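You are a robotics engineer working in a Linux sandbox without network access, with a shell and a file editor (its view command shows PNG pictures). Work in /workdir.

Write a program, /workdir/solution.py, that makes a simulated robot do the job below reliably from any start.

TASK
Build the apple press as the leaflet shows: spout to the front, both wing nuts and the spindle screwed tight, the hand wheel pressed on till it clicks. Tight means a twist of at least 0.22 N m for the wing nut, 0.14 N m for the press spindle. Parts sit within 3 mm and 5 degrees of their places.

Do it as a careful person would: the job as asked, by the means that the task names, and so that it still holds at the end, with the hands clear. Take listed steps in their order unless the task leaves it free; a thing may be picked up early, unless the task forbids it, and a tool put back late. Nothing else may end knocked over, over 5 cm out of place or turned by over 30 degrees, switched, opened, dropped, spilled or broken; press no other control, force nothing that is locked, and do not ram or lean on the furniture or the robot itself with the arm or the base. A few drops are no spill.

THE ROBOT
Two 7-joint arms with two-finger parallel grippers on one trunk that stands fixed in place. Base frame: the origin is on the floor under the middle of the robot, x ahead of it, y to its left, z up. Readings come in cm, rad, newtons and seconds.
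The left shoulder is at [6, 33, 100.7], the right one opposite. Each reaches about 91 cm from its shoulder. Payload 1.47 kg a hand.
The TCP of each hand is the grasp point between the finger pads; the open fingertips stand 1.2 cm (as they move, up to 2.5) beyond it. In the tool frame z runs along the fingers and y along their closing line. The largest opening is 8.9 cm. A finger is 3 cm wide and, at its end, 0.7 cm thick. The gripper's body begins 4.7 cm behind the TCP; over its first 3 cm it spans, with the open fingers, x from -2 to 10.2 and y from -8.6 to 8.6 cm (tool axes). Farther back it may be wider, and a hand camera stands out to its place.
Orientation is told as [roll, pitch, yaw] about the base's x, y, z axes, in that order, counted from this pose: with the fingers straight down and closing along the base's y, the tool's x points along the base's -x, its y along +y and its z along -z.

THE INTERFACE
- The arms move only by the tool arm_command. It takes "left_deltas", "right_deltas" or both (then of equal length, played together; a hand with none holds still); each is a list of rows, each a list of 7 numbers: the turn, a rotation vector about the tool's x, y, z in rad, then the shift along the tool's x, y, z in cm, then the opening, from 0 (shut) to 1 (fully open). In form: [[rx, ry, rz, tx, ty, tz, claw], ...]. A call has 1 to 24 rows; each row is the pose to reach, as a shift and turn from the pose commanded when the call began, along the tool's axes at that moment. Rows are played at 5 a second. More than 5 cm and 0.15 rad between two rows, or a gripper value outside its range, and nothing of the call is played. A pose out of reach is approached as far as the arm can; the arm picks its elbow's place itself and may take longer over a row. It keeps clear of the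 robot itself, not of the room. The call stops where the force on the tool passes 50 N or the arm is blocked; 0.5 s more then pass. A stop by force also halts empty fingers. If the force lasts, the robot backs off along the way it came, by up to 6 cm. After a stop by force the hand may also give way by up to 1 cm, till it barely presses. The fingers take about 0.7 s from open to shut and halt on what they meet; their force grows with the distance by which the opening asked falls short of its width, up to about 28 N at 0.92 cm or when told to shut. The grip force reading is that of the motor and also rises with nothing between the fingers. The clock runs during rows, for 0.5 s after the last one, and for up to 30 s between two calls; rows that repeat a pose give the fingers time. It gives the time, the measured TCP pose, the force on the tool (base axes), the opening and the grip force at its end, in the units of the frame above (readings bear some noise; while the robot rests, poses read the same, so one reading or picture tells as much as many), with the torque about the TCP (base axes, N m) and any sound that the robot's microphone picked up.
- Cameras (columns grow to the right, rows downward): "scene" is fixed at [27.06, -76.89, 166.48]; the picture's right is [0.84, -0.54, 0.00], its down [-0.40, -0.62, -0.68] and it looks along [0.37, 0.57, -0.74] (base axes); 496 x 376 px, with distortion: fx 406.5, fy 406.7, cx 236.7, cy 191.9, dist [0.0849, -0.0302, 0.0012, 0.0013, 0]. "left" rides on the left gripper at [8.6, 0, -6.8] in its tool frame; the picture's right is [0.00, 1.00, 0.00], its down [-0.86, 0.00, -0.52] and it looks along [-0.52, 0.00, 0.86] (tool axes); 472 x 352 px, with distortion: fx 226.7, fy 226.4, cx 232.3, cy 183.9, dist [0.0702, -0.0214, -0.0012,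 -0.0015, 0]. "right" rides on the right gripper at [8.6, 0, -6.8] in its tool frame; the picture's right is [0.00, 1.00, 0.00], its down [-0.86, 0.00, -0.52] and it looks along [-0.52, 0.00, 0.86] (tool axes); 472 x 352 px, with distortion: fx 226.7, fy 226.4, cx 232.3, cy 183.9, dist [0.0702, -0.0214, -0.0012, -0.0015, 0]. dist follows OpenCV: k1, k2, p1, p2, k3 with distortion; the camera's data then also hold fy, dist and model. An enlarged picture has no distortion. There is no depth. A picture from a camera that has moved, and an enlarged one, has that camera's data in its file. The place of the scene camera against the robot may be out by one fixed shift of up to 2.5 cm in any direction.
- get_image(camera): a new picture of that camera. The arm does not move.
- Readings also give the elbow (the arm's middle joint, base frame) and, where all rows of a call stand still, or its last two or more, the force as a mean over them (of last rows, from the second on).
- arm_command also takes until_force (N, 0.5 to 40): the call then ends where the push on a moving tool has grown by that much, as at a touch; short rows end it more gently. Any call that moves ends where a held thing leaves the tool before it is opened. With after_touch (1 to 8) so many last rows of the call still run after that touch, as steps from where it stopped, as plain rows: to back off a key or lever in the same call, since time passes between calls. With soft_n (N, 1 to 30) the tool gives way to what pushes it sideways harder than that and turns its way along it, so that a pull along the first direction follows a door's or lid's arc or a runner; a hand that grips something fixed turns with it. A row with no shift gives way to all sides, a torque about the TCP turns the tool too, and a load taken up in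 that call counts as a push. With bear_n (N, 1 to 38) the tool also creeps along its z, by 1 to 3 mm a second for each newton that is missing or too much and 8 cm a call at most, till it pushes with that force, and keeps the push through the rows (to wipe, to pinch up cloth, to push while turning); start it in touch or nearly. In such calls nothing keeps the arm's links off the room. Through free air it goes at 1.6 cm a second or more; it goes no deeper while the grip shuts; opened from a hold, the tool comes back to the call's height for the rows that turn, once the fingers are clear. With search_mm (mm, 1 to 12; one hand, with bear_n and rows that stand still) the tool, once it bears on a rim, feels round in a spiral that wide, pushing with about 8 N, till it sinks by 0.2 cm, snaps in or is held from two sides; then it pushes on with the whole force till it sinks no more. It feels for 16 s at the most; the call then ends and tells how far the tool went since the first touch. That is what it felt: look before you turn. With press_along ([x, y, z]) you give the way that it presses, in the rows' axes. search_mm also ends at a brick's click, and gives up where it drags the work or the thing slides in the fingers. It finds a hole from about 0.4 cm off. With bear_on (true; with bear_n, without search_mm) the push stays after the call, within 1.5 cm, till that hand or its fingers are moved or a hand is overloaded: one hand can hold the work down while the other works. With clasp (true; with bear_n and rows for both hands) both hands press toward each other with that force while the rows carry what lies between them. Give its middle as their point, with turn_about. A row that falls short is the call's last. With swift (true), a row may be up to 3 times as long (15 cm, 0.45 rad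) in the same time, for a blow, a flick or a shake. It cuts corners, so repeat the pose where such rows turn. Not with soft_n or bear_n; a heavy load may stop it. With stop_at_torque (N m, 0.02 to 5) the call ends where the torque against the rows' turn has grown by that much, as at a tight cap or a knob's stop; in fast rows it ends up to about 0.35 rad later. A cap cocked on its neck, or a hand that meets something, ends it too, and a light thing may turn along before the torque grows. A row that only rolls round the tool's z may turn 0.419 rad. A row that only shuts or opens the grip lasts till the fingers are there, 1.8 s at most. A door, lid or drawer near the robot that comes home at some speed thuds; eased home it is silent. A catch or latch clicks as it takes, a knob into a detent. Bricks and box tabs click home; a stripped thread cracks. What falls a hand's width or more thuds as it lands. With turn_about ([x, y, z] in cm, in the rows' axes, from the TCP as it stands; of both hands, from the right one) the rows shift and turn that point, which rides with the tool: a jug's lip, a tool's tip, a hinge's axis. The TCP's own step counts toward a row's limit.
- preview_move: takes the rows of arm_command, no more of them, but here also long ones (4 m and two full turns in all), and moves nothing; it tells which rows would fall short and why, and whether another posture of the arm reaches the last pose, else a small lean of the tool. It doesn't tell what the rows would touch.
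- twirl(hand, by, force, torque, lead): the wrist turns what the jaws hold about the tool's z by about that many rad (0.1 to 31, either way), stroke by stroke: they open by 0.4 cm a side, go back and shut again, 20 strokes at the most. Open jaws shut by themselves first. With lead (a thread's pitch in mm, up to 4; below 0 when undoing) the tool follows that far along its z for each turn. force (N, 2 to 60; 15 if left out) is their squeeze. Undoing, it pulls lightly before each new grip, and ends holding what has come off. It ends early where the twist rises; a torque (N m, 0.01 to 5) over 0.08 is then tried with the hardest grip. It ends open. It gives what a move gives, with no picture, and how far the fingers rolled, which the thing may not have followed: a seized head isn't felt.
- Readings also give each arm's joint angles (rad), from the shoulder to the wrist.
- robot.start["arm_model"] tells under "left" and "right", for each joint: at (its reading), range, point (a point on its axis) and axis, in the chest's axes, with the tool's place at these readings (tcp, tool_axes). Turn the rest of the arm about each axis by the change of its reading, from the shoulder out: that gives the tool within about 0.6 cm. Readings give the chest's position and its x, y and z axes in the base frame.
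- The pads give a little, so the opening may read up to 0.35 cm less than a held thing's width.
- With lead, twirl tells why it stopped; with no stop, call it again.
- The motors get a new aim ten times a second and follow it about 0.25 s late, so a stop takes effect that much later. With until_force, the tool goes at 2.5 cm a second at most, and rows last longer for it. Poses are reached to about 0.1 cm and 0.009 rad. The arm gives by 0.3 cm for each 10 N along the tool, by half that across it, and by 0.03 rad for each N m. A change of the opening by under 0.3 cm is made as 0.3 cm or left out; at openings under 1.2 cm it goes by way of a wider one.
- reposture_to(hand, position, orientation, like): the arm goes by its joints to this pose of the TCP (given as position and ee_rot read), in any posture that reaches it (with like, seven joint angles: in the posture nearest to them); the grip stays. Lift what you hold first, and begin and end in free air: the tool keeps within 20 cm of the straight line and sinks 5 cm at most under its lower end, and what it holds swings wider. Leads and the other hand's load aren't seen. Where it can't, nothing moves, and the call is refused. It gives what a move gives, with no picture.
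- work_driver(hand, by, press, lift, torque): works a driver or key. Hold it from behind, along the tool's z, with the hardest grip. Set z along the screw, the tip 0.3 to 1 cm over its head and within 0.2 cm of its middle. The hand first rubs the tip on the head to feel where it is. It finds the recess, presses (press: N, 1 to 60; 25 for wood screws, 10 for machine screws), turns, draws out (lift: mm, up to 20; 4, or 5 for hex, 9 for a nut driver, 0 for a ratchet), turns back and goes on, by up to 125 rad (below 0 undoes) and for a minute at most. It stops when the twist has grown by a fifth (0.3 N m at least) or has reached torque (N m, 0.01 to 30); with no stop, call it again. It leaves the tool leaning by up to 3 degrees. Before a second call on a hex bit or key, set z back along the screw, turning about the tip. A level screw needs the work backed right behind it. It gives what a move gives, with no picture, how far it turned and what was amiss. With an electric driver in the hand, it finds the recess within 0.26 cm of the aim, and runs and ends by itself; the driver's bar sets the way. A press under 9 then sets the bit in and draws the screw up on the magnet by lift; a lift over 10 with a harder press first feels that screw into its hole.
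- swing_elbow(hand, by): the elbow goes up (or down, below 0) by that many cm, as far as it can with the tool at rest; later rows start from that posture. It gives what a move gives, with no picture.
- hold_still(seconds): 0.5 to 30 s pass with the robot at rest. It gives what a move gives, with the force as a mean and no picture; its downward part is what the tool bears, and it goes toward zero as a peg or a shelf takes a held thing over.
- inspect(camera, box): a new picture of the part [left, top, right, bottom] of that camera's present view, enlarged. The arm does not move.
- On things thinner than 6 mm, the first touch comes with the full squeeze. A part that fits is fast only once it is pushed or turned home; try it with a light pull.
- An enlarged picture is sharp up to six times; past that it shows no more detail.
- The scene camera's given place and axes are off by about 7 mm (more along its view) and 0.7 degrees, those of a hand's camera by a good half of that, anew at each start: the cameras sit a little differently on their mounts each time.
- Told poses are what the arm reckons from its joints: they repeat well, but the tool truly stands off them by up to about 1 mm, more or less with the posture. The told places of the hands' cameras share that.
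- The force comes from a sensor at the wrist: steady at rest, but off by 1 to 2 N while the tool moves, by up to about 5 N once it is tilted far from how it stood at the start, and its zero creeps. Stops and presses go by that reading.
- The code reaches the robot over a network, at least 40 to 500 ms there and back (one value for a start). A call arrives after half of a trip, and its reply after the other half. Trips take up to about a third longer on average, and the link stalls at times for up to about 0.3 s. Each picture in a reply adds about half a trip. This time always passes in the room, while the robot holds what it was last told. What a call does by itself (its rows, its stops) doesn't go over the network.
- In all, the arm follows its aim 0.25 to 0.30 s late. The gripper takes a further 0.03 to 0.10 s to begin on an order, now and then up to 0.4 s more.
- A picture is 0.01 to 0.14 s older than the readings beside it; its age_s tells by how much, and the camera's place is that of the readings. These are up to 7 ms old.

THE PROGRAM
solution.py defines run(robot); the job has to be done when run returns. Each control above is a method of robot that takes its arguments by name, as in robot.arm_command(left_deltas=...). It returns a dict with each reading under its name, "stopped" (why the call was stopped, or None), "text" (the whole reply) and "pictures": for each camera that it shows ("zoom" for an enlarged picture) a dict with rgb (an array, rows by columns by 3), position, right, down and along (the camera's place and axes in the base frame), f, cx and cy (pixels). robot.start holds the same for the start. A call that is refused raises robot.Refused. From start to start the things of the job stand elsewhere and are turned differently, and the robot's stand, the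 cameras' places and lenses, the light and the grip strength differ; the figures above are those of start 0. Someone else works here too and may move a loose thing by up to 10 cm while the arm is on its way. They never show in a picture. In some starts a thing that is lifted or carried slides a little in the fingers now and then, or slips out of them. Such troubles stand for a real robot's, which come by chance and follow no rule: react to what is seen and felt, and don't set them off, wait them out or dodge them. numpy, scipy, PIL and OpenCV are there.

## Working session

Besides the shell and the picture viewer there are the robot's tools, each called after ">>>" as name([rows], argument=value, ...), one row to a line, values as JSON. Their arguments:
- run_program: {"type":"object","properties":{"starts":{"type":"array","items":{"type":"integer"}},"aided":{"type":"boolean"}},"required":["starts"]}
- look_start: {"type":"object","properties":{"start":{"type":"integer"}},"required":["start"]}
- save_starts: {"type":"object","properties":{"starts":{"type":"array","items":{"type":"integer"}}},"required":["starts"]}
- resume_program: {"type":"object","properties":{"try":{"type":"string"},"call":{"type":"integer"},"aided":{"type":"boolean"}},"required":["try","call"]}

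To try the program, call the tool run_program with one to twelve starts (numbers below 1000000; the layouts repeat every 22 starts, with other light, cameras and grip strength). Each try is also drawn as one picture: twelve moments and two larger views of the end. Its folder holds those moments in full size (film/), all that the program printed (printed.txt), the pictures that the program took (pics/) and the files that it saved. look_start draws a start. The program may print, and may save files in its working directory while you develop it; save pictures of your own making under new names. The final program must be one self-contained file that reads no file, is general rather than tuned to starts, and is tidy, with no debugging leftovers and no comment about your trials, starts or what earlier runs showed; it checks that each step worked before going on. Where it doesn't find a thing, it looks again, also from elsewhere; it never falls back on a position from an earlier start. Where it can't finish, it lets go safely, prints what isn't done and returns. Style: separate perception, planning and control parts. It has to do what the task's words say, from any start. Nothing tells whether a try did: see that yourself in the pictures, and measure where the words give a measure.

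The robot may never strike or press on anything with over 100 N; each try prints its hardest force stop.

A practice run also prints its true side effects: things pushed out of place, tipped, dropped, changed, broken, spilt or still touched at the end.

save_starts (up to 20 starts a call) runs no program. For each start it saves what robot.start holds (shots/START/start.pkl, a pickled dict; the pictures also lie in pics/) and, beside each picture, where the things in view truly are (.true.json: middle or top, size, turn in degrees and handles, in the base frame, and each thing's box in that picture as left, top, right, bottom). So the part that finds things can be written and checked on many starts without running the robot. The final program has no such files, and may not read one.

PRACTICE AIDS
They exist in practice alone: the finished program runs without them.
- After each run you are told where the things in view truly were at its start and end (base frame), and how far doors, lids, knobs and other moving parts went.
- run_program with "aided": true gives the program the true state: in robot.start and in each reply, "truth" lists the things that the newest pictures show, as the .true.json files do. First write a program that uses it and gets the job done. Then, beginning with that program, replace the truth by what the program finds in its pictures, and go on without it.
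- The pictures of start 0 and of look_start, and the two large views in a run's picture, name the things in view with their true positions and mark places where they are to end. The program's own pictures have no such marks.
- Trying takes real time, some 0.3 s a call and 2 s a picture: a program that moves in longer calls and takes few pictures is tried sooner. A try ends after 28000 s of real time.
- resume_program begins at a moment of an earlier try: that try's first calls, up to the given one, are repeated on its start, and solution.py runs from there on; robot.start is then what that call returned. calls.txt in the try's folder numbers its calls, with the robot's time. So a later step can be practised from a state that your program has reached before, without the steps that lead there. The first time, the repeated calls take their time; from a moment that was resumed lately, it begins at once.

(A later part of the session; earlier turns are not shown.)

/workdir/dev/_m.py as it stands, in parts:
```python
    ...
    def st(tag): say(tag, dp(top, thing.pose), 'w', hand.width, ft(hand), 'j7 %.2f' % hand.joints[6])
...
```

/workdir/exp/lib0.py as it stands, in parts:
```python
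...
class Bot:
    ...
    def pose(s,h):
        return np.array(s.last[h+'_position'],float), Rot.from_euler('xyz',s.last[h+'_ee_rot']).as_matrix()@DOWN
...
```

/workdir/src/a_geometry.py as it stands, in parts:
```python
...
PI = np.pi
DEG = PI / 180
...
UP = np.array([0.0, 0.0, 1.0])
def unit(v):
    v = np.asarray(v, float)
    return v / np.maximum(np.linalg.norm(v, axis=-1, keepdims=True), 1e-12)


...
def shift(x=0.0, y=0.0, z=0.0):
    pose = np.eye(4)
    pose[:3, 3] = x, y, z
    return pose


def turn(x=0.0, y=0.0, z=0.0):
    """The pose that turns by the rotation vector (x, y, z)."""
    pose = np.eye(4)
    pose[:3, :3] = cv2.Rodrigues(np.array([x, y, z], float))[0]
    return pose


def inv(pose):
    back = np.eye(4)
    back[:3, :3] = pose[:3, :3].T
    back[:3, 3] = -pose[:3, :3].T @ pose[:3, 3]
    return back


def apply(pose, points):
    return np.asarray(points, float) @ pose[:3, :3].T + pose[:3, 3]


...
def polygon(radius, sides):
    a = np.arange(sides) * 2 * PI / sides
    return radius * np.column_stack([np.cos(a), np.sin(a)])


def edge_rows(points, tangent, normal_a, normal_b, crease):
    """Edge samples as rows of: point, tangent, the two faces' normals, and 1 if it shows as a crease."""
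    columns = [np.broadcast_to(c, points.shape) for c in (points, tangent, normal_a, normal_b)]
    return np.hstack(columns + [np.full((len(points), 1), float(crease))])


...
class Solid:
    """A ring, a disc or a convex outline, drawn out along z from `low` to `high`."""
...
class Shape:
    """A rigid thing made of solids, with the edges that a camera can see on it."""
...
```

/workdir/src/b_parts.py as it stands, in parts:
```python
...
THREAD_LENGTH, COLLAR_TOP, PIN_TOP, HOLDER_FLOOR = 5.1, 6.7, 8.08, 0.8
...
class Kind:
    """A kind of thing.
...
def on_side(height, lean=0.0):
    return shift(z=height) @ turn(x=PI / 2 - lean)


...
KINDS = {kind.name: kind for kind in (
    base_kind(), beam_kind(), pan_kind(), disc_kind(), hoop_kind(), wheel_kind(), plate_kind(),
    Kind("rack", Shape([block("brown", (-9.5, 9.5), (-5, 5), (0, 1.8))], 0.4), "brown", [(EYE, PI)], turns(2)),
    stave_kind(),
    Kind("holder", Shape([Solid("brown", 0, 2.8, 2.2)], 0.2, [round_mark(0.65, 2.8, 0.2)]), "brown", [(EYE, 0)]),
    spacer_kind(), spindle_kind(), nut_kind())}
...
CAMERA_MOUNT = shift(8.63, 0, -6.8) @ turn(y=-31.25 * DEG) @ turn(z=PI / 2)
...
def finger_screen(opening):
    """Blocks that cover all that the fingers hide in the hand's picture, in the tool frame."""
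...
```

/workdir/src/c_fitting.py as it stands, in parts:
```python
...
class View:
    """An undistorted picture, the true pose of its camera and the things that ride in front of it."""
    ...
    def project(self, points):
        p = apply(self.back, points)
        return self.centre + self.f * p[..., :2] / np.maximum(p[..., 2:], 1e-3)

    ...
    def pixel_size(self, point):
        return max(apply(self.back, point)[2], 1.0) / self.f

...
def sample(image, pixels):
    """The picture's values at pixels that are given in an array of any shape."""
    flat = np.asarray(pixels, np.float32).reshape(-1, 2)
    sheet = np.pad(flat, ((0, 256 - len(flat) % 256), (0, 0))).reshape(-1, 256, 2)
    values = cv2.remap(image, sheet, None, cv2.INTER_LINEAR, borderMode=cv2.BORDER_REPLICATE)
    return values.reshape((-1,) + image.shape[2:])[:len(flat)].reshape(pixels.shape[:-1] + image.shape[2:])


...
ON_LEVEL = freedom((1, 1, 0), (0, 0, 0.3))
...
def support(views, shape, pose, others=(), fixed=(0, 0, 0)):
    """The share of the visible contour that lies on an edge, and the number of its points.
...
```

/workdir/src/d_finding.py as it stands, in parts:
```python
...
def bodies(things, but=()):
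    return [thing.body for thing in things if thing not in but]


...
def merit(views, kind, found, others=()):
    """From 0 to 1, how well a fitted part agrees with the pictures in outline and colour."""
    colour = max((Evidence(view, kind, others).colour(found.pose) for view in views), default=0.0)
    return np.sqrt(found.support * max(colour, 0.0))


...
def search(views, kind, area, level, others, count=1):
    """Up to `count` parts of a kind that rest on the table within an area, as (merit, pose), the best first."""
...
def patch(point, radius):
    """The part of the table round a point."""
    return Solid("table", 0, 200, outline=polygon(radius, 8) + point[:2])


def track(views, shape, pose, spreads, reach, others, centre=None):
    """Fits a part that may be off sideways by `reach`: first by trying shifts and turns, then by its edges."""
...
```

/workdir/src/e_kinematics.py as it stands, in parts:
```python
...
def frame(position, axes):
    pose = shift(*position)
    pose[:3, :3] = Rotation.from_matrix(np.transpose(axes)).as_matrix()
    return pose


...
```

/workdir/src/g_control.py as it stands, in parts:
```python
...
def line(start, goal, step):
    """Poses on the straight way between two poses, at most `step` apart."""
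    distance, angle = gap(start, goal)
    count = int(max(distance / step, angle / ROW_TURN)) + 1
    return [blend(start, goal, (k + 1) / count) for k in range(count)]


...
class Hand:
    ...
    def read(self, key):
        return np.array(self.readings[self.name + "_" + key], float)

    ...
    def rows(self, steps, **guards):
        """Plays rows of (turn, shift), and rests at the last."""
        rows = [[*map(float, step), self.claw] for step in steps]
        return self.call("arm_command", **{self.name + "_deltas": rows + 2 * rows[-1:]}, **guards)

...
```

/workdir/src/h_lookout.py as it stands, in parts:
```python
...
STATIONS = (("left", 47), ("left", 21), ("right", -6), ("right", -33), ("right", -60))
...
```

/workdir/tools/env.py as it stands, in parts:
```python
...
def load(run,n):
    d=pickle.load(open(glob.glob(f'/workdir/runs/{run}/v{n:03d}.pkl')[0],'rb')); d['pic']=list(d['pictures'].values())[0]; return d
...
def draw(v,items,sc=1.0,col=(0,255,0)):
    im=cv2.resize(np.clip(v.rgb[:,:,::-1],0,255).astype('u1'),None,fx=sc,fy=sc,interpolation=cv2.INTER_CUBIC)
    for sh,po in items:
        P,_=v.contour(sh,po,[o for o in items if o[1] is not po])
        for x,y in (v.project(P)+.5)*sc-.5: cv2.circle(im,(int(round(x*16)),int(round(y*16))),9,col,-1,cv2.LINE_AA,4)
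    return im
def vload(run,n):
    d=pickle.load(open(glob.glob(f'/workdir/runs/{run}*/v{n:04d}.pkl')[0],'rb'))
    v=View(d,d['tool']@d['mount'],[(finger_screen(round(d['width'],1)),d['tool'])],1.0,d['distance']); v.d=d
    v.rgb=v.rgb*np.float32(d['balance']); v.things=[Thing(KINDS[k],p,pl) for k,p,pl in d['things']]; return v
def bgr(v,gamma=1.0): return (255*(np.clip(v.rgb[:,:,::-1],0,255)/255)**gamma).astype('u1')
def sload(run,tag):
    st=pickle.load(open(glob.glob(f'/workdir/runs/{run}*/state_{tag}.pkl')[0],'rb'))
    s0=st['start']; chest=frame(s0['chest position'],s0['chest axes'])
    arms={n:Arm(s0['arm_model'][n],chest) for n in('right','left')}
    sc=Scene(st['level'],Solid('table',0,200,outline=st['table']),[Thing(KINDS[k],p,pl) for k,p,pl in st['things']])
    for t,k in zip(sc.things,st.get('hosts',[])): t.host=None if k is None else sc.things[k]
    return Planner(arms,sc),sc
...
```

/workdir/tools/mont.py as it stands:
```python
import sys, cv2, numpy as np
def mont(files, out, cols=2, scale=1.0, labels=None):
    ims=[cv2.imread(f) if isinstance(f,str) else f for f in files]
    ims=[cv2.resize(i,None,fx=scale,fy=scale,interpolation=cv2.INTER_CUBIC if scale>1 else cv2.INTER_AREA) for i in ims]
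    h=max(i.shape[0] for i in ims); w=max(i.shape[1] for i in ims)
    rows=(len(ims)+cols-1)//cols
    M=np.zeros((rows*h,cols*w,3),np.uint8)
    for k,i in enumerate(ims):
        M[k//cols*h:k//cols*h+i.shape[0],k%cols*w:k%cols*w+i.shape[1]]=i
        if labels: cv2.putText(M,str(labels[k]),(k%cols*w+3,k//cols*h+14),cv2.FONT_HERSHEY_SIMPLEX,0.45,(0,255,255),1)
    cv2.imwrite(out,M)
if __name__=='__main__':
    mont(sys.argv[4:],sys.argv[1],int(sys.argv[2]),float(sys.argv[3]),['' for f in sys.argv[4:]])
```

```bash
cd /workdir && cat > tmp/sp3.py <<'EOF'
exec(open('tools/env.py').read())
K=KINDS['spindle']; ims=[]
for run,n in [('025_start2',89),('029_start2',89),('031_start4',89),('031_start4',625),('031_start6',92),('029_start2',476)]:
    v=vload(run,n); sp=[t for t in v.things if t.kind.name=='spindle'][0]
    px=v.project(sp.middle); r=5.2/v.pixel_size(sp.middle); s=250/r
    M=np.array([[s,0,250-s*px[0]],[0,s,200-s*px[1]]])
    ims.append(cv2.warpAffine(bgr(v),M,(500,400),flags=cv2.INTER_CUBIC))
cv2.imwrite('tmp/a.png',np.vstack([np.hstack(ims[:3]),np.hstack(ims[3:])]))
EOF
python3 tmp/sp3.py;  grep -h "spindle" runs/031_start4/log.txt runs/029_start2/log.txt | grep -v "twirl\|=====\|routable" | cut -c1-170 | head -30
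```

```text
[89] study spindle True [ 58.81 -56.04  74.54] y164.9 t81.0
[93] have spindle [ 58.81 -56.04  74.54] y164.9 t81.0 
[625] refit spindle sup 0.75 n136 [-0.184 -0.055  0.   ] [ 0.   -0.   -1.03] 
[630] grasp spindle sup 0.68 n63 tool-frame [-0.023  0.007 -0.007] [-0.   -0.05 -0.05] w 1.01 
[634] grasp spindle sup 0.84 n63 tool-frame [-0.032  0.005 -0.008] [-0.   -0.05 -0.04] w 1.01 
[638] lower spindle proud -0.07 [ 0.015 -0.015 -0.068] [-0.26  0.11 -0.11] [ 1.8 -2.   1.7] [-0.06  0.14  0.25] 
[641] refit spindle sup 0.93 n147 [ 0.043 -0.007  0.   ] [0.   0.   0.16] 
[646] refit spindle sup 0.86 n147 [-0.001  0.009  0.053] [0.   0.   4.01] 
[650] refit spindle sup 0.83 n140 [ 0.002 -0.02  -0.025] [ 0.    0.   -0.52] 
[653] refit spindle sup 0.85 n141 [-0.002  0.011 -0.072] [0.   0.   0.33] 
[656] refit spindle sup 0.85 n141 [ 0.    -0.002 -0.135] [ 0.    0.   -1.09] 
[658] SNAPSHOT spindle
[671] refit spindle sup 0.73 n110 [-0.025  0.011  0.   ] [0. 0. 0.] 
[89] study spindle True [ 58.77 -43.18  74.57] y146.7 t81.0
[93] have spindle [ 58.77 -43.18  74.57] y146.7 t81.0 
```

View /workdir/tmp/a.png

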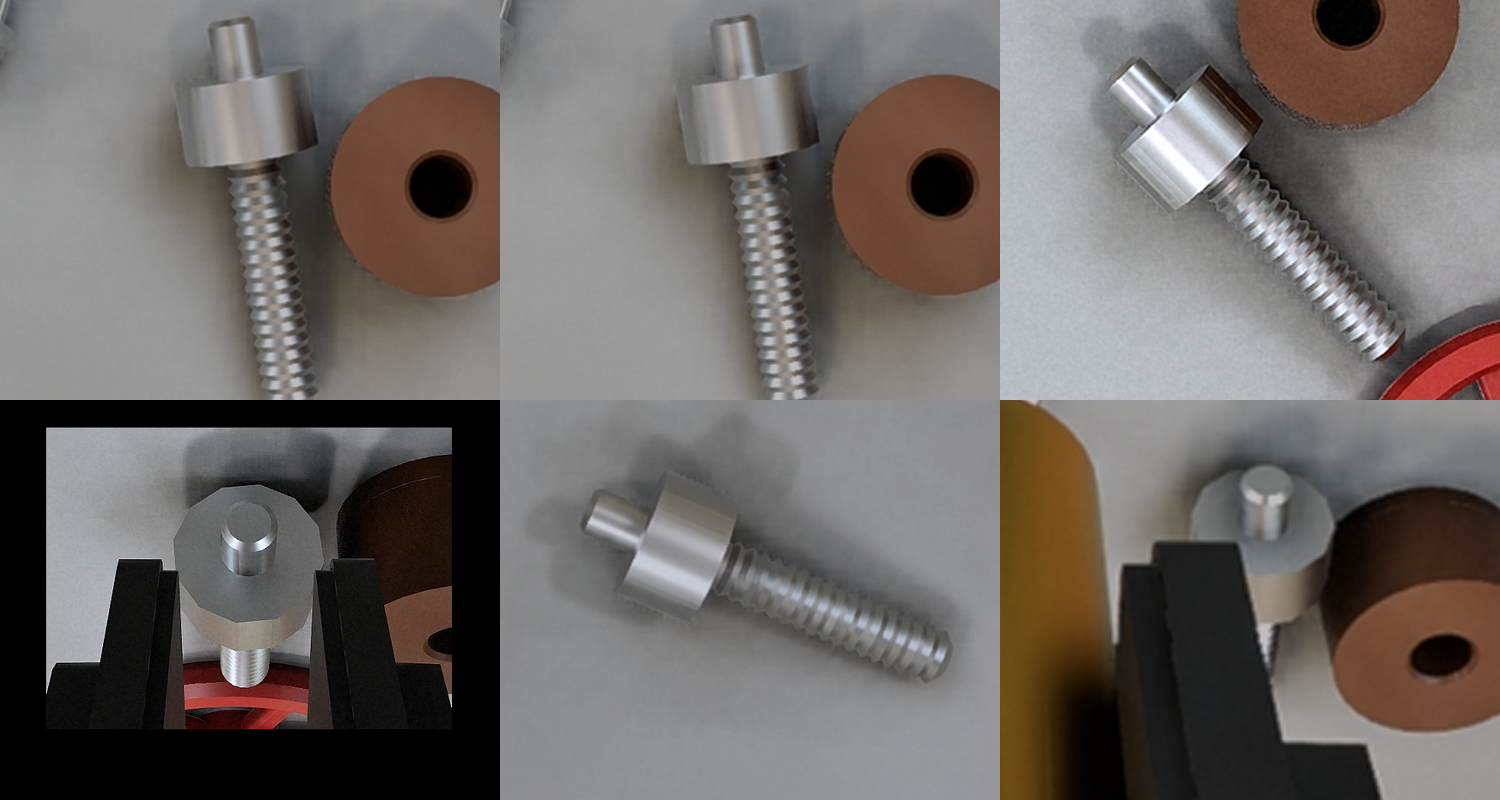

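```bash
cd /workdir && ls tools tmp dev | tr '\n' ' '; echo; ls runs/031_start6 | head -8; ls runs/031_start6/pics | head -50 | tr '\n' ' '; cat runs/031_start6/pics/$(ls runs/031_start6/pics | grep json | sed -n 15p) | head -c 700; sed -n 28,60p runs/031_start6/calls.txt | cut -c1-150
```

```text
dev: _m.py _state.py e1.py e2.py hooks.py t1.py t2.py t3.py  tmp: a.png sp.py sp2.py sp3.py spviews.pkl  tools: ba2.py bad.py det.py dims.py env.py f.sh meas.py mont.py plan.py refine.py sub.py trace.py vm.py 
calls.txt
film
film.png
full.txt
log.txt
o0207_fit_beam.jpg
o0212_held_beam.jpg
o0217_held_beam.jpg
000_left.json 000_left.png 000_right.json 000_right.png 000_scene.json 000_scene.png 010_zoom.json 010_zoom.png 014_zoom.json 014_zoom.png 017_zoom.json 017_zoom.png 024_zoom.json 024_zoom.png 028_zoom.json 028_zoom.png 031_zoom.json 031_zoom.png 034_zoom.json 034_zoom.png 035_zoom.json 035_zoom.png 036_zoom.json 036_zoom.png 041_zoom.json 041_zoom.png 042_zoom.json 042_zoom.png 043_zoom.json 043_zoom.png 054_zoom.json 054_zoom.png 055_zoom.json 055_zoom.png 056_zoom.json 056_zoom.png 058_zoom.json 058_zoom.png 059_zoom.json 059_zoom.png 060_zoom.json 060_zoom.png 065_zoom.json 065_zoom.png 066_zoom.json 066_zoom.png 067_zoom.json 067_zoom.png 071_zoom.json 071_zoom.png {"position": [56.86, 21.0, 122.3], "right": [-0.0012, -1.0, 0.0015], "down": [-1.0, 0.0012, -0.0018], "along": [0.0018, -0.0015, -1.0], "f": 577.1, "cx": 236.2, "cy": 451.6, "age_s": 0.095}28 45.1 s inspect
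29 45.2 s inspect
30 48.9 s arm_command
31 50.5 s reposture_to
32 51.7 s hold_still
33 51.7 s inspect
34 51.9 s inspect
35 52.0 s inspect
36 56.7 s arm_command
37 58.2 s reposture_to
38 59.4 s hold_still
39 64.9 s arm_command
40 66.9 s arm_command
41 69.0 s reposture_to
42 70.2 s hold_still
43 70.3 s inspect
44 70.4 s inspect
45 70.5 s inspect
46 74.4 s arm_command
47 74.5 s inspect
48 74.6 s inspect
49 74.7 s inspect
50 78.6 s arm_command
51 80.7 s reposture_to
52 81.9 s hold_still
53 82.0 s inspect
54 82.1 s inspect
55 82.2 s inspect
56 93.6 s arm_command
57 95.0 s arm_command
58 95.1 s inspect
59 99.3 s arm_command
60 99.3 s inspect
```

```bash
cd /workdir && cat >> tools/env.py <<'EOF'
def survey_views(run,small=True):
    d=glob.glob(f'/workdir/runs/{run}*')[0]; st=pickle.load(open(d+'/state_found.pkl','rb')); out=[]
    for k,f in enumerate(sorted(glob.glob(d+'/pics/*_zoom.json'),key=lambda f:int(os.path.basename(f).split('_')[0]))[6:21]):
        if (k%3!=0)!=small: continue
        j=json.load(open(f)); j['rgb']=cv2.imread(f[:-4]+'png')[:,:,::-1]; mount,bal,_=st['hands'][STATIONS[k//3][0]]
        tool=frame(j['position'],[j['right'],j['down'],j['along']]); u,_,w=np.linalg.svd(tool[:3,:3]); tool[:3,:3]=u@w; tool=tool@inv(CAMERA_MOUNT)
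        out.append(View(j,tool@mount,[(finger_screen(8.9),tool)],bal))
    return out
EOF
cat > tmp/sp4.py <<'EOF'
exec(open('tools/env.py').read())
def variant(n_around,pitch,z0,straight=True):
    solids=[Solid("steel", 0, THREAD_LENGTH, 0.56, bevel=(0.1, 0)),
              Solid("steel", THREAD_LENGTH, COLLAR_TOP, outline=polygon(1.4, 12), at=turn(z=PI / 12)),
              Solid("steel", COLLAR_TOP, PIN_TOP, 0.49, bevel=(0, 0.15))]
    marks=[]
    if n_around:
        around=np.pad(polygon(1.0,n_around),((0,0),(0,1)))
        marks=[edge_rows(0.57*around+UP*z,np.cross(UP,around),around,around,True) for z in np.arange(z0,THREAD_LENGTH-0.2,pitch)]
    K=KINDS['spindle']
    return Kind("spindle", Shape(solids, 0.15,marks), "steel", K.stances,K.twins,K.sites,spins=K.spins)
LEAST_MERIT=0.1
VS={'old':variant(0,0,0),'r16/.7':variant(16,0.7,0.5),'r16/.35':variant(16,0.35,0.5),'r24/.35':variant(24,0.35,0.5)}
ims=[]
for name,K in VS.items():
    row=[]
    for run,n in [('029_start2',89),('031_start4',89),('031_start4',625),('031_start6',92)]:
        v=vload(run,n); sp=[t for t in v.things if t.kind.name=='spindle'][0]; others=bodies(v.things,[sp])
        if n==625: f=track([v],K.shape,sp.pose,ON_LEVEL,0.6,others); m,p=merit([v],K,f,others),f.pose
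        else: m,p=search([v],K,patch(sp.middle,1.5),sp.pose[2,3]-0.55,others)[0]
        s=support([v],K.shape,p,others)
        print(name,run,n,'merit %.2f sup %.2f n%d'%(m,*s),apply(p,K.shape.middle).round(2),'%.1f'%(np.arctan2(p[1,2],p[0,2])/DEG))
        im=draw(v,[(K.shape,p)],1.0); px=v.project(sp.middle); r=5.2/v.pixel_size(sp.middle); s=190/r
        row.append(cv2.warpAffine(im,np.array([[s,0,190-s*px[0]],[0,s,170-s*px[1]]]),(380,340),flags=cv2.INTER_CUBIC))
    ims.append(np.hstack(row))
cv2.imwrite('tmp/a.png',np.vstack([ims[0],ims[2]]))
EOF
python3 tmp/sp4.py
```

```text
old 029_start2 89 merit 0.58 sup 0.43 n219 [ 60.96 -39.84  75.21] 56.7
old 031_start4 89 merit 0.66 sup 0.57 n218 [ 59.86 -52.19  75.17] 74.9
old 031_start4 625 merit 0.66 sup 0.75 n136 [ 59.74 -52.27  75.17] 73.8
old 031_start6 92 merit 0.47 sup 0.37 n223 [ 64.07 -31.34  75.24] 36.7
r16/.7 029_start2 89 merit 0.56 sup 0.39 n280 [ 60.97 -39.85  75.21] 57.1
r16/.7 031_start4 89 merit 0.51 sup 0.35 n279 [ 59.64 -52.13  75.17] 73.4
r16/.7 031_start4 625 merit 0.65 sup 0.71 n159 [ 59.74 -52.27  75.17] 73.8
r16/.7 031_start6 92 merit 0.48 sup 0.30 n279 [ 64.25 -31.57  75.24] 35.8
r16/.35 029_start2 89 merit 0.66 sup 0.51 n328 [ 61.06 -39.9   75.21] 59.0
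r16/.35 031_start4 89 merit 0.62 sup 0.50 n327 [ 59.85 -52.19  75.17] 74.9
r16/.35 031_start4 625 merit 0.63 sup 0.69 n179 [ 59.74 -52.27  75.17] 73.9
r16/.35 031_start6 92 merit 0.47 sup 0.28 n327 [ 64.24 -31.56  75.24] 35.7
r24/.35 029_start2 89 merit 0.64 sup 0.49 n380 [ 61.06 -39.9   75.21] 59.0
r24/.35 031_start4 89 merit 0.61 sup 0.49 n379 [ 59.85 -52.19  75.17] 74.9
r24/.35 031_start4 625 merit 0.63 sup 0.67 n199 [ 59.74 -52.27  75.17] 73.8
r24/.35 031_start6 92 merit 0.48 sup 0.30 n379 [ 64.26 -31.58  75.24] 36.2
```

View /workdir/tmp/a.png

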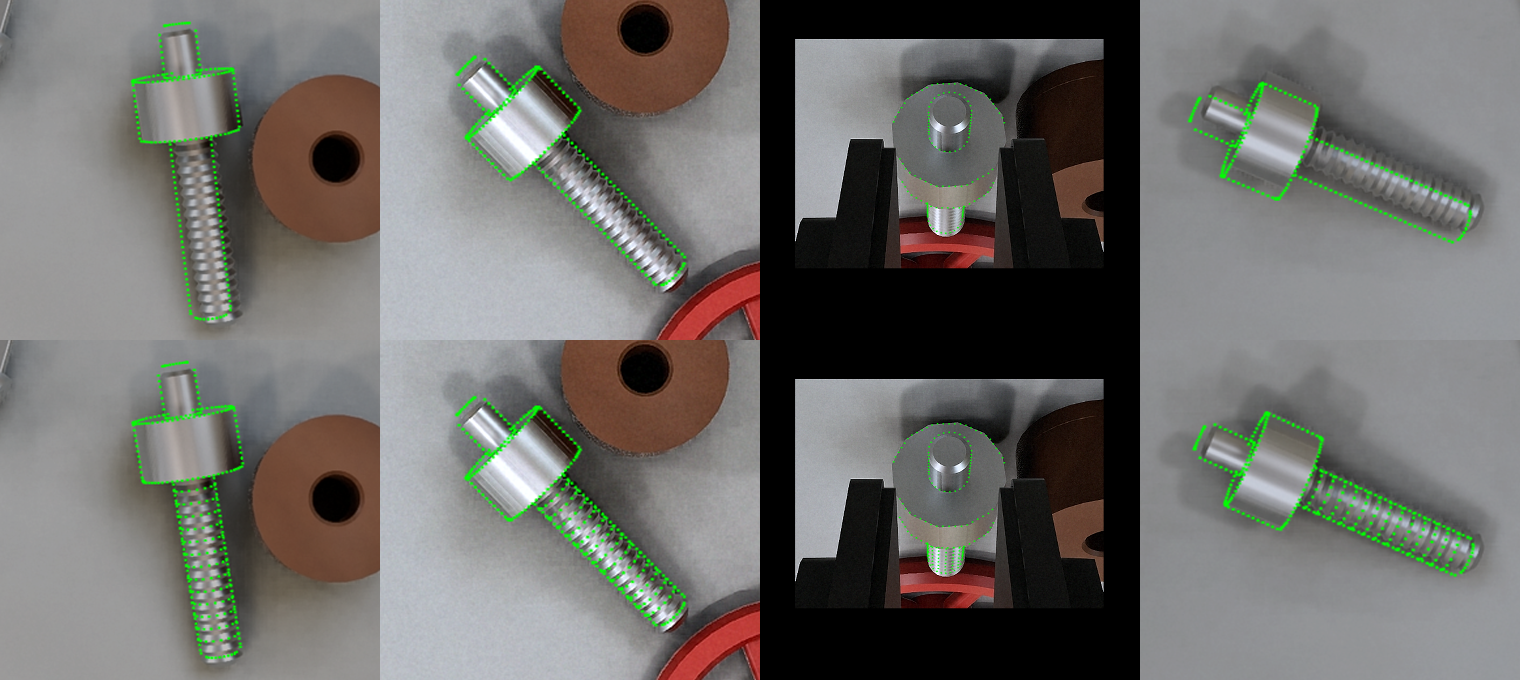

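```bash
cd /workdir && cat > tmp/sp5.py <<'EOF'
exec(open('tmp/sp4.py').read().split("ims=[]")[0])
K=VS['r16/.35']; rows=[]
for run,n in [('029_start2',89),('031_start4',89),('031_start6',92)]:
    v=vload(run,n); sp=[t for t in v.things if t.kind.name=='spindle'][0]; others=bodies(v.things,[sp])
    m,p=search([v],K,patch(sp.middle,1.5),sp.pose[2,3]-0.55,others)[0]
    ax=p[:3,2]; eye=unit(v.eye-apply(p,K.shape.middle)); side=unit(np.cross(ax,eye)); print('axial obliquity %.1f'%(np.arcsin(eye@ax)/DEG))
    zs=np.arange(-0.8,8.9,1/150); ys=np.arange(-1.0,1.0,1/150)
    P=p[:3,3]+zs[None,:,None]*ax+ys[:,None,None]*side
    im=np.clip(sample(v.rgb,v.project(P))[:,:,::-1]*1.2,0,255).astype('u1').copy()
    for z in np.arange(0,8.6,0.5):
        x=int((z+0.8)*150); cv2.line(im,(x,0),(x,20),(0,255,0),1); cv2.putText(im,'%.1f'%z,(x-10,32),0,0.4,(0,255,255))
    for z in (0,THREAD_LENGTH,COLLAR_TOP,PIN_TOP):
        x=int((z+0.8)*150); cv2.line(im,(x,260),(x,300),(0,0,255),1)
    rows.append(im)
cv2.imwrite('tmp/a.png',np.vstack(rows))
EOF
python3 tmp/sp5.py
```

```text
axial obliquity 8.2
axial obliquity 8.7
axial obliquity 9.1
```

View /workdir/tmp/a.png

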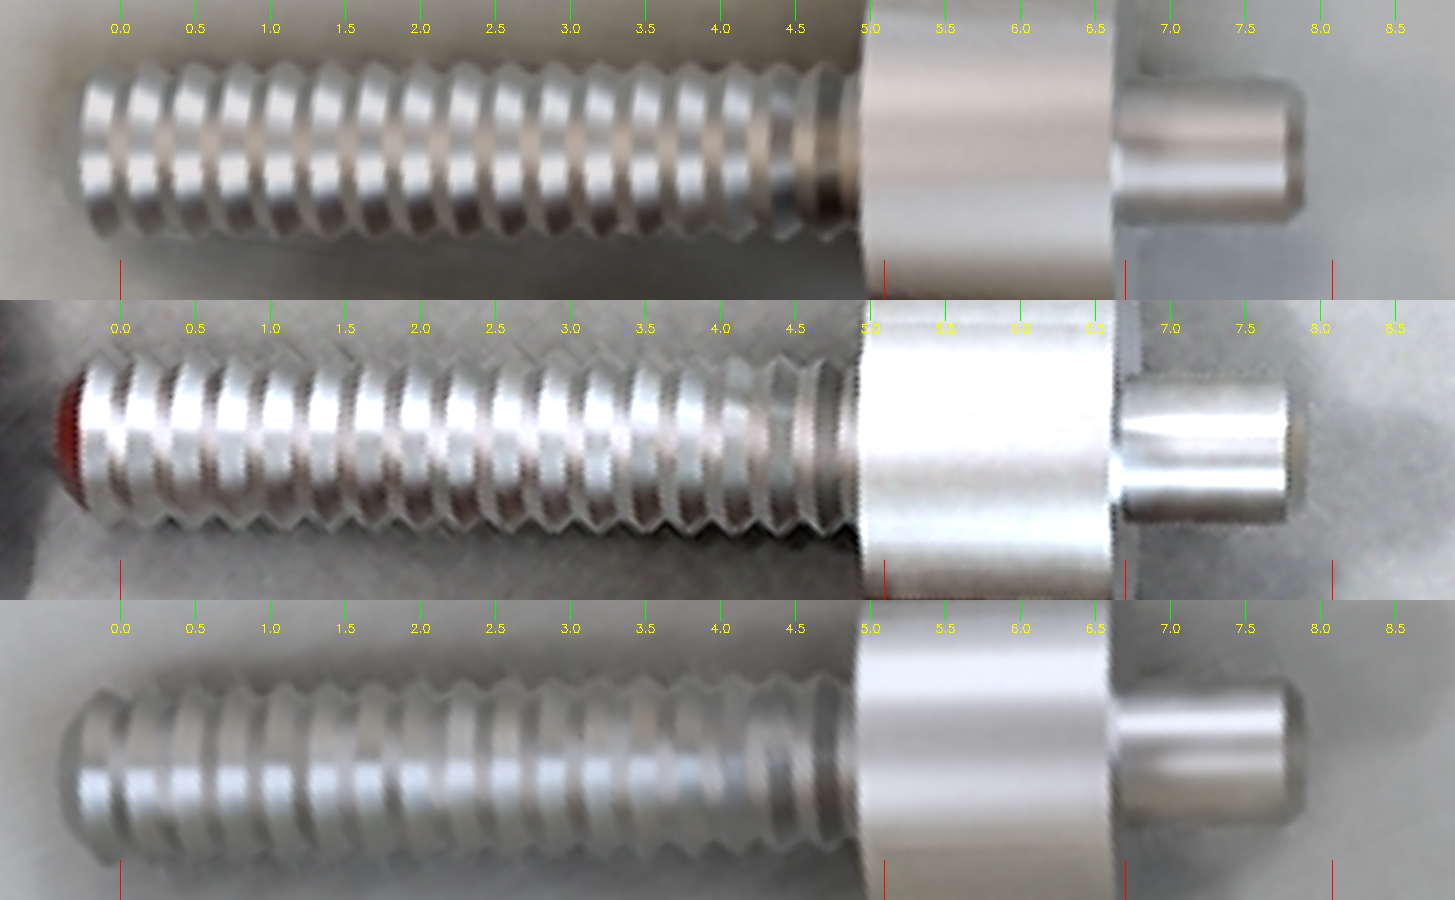

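```bash
cd /workdir && cat > tmp/sp4.py <<'EOF'
exec(open('tools/env.py').read())
THREAD_LENGTH, COLLAR_TOP, PIN_TOP = 5.4,7.0,8.22
def variant(n_around,pitch,z0,r=0.56):
    solids=[Solid("steel", 0, THREAD_LENGTH, r, bevel=(0.2, 0)),
              Solid("steel", THREAD_LENGTH, COLLAR_TOP, outline=polygon(1.4, 12), at=turn(z=PI / 12)),
              Solid("steel", COLLAR_TOP, PIN_TOP, 0.49, bevel=(0, 0.12))]
    marks=[]
    if n_around:
        around=np.pad(polygon(1.0,n_around),((0,0),(0,1)))
        marks=[edge_rows(0.6*around+UP*z,np.cross(UP,around),around,around,True) for z in np.arange(z0,THREAD_LENGTH-0.2,pitch)]
    K=KINDS['spindle']
    return Kind("spindle", Shape(solids, 0.15,marks), "steel", [(on_side(0.55,8.5*DEG),2*PI)],K.twins,K.sites,spins=K.spins)
LEAST_MERIT=0.1
VS={'none':variant(0,0,0),'r12/.3':variant(12,0.3,0.2),'r16/.3':variant(16,0.3,0.2),'r12/.6':variant(12,0.6,0.5)}
ims=[]
for name,K in VS.items():
    row=[]
    for run,n in [('029_start2',89),('031_start4',89),('031_start4',625),('031_start6',92)]:
        v=vload(run,n); sp=[t for t in v.things if t.kind.name=='spindle'][0]; others=bodies(v.things,[sp])
        if n==625: f=track([v],K.shape,sp.pose@shift(z=-0.3),ON_LEVEL,0.6,others); m,p=merit([v],K,f,others),f.pose
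        else: m,p=search([v],K,patch(sp.middle,1.5),sp.pose[2,3]-0.55,others)[0]
        s=support([v],K.shape,p,others)
        print(name,run,n,'merit %.2f sup %.2f n%d'%(m,*s),apply(p,K.shape.middle).round(2),'%.1f'%(np.arctan2(p[1,2],p[0,2])/DEG))
        im=draw(v,[(K.shape,p)],1.0); px=v.project(sp.middle); r=5.2/v.pixel_size(sp.middle); s=190/r
        row.append(cv2.warpAffine(im,np.array([[s,0,190-s*px[0]],[0,s,170-s*px[1]]]),(380,340),flags=cv2.INTER_CUBIC))
    ims.append(np.hstack(row))
    for run in ('029_start2','031_start4','031_start6'):
        pl,sc=sload(run,'found'); vs=survey_views(run)
        r=search(vs,K,sc.table,sc.level,bodies(t for t in sc.things if t.kind.name!='spindle'),3)
        print('   survey',run,[('%.2f'%m,apply(p,K.shape.middle)[:2].round(1).tolist()) for m,p in r])
cv2.imwrite('tmp/a.png',np.vstack([ims[0],ims[1]]))
EOF
python3 tmp/sp4.py
```

```text
none 029_start2 89 merit 0.68 sup 0.56 n220 [ 60.94 -40.11  75.18] 59.0
none 031_start4 89 merit 0.70 sup 0.61 n220 [ 59.76 -52.41  75.14] 74.0
none 031_start4 625 merit 0.69 sup 0.78 n136 [ 59.68 -52.49  75.13] 73.8
none 031_start6 92 merit 0.54 sup 0.37 n220 [ 64.07 -31.75  75.21] 34.9
   survey 029_start2 [('0.58', [61.1, -39.9]), ('0.46', [90.0, -24.3])]
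   survey 031_start4 [('0.56', [59.7, -52.4]), ('0.53', [90.1, -35.4]), ('0.52', [90.8, -31.7])]
   survey 031_start6 [('0.64', [64.1, -31.5]), ('0.62', [92.2, -15.0]), ('0.48', [93.0, -5.9])]
r12/.3 029_start2 89 merit 0.70 sup 0.57 n327 [ 60.95 -40.1   75.18] 59.1
r12/.3 031_start4 89 merit 0.68 sup 0.57 n327 [ 59.75 -52.4   75.14] 74.1
r12/.3 031_start4 625 merit 0.64 sup 0.69 n182 [ 59.68 -52.49  75.13] 73.8
r12/.3 031_start6 92 merit 0.58 sup 0.43 n326 [ 64.11 -31.77  75.21] 37.0
   survey 029_start2 [('0.54', [61.1, -39.9]), ('0.46', [91.1, -17.8]), ('0.32', [90.5, -21.9])]
   survey 031_start4 [('0.54', [59.7, -52.4]), ('0.47', [90.7, -32.0]), ('0.33', [91.3, -44.5])]
   survey 031_start6 [('0.59', [64.3, -31.8]), ('0.43', [92.5, -11.0]), ('0.24', [60.5, -32.2])]
r16/.3 029_start2 89 merit 0.71 sup 0.58 n361 [ 60.95 -40.1   75.18] 59.1
r16/.3 031_start4 89 merit 0.69 sup 0.59 n361 [ 59.75 -52.41  75.14] 74.2
r16/.3 031_start4 625 merit 0.63 sup 0.67 n200 [ 59.68 -52.5   75.13] 73.9
r16/.3 031_start6 92 merit 0.60 sup 0.48 n360 [ 64.11 -31.78  75.21] 37.1
   survey 029_start2 [('0.55', [61.1, -39.9]), ('0.44', [91.1, -17.6]), ('0.32', [92.5, -26.9])]
   survey 031_start4 [('0.61', [59.8, -52.5]), ('0.44', [90.1, -35.5]), ('0.41', [90.8, -31.6])]
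   survey 031_start6 [('0.57', [64.1, -31.5]), ('0.32', [91.9, -17.3]), ('0.23', [60.5, -32.3])]
r12/.6 029_start2 89 merit 0.68 sup 0.54 n260 [ 60.94 -40.1   75.18] 59.0
r12/.6 031_start4 89 merit 0.68 sup 0.57 n273 [ 59.75 -52.41  75.14] 74.1
r12/.6 031_start4 625 merit 0.66 sup 0.73 n159 [ 59.67 -52.49  75.13] 73.8
r12/.6 031_start6 92 merit 0.54 sup 0.36 n272 [ 64.05 -31.71  75.21] 35.6
   survey 029_start2 [('0.55', [61.1, -39.9]), ('0.53', [90.0, -24.3]), ('0.47', [90.7, -19.7])]
   survey 031_start4 [('0.63', [59.8, -52.5]), ('0.52', [91.8, -45.8]), ('0.48', [90.5, -33.3])]
   survey 031_start6 [('0.61', [64.1, -31.5]), ('0.44', [92.1, -16.4]), ('0.38', [91.9, -18.6])]
```

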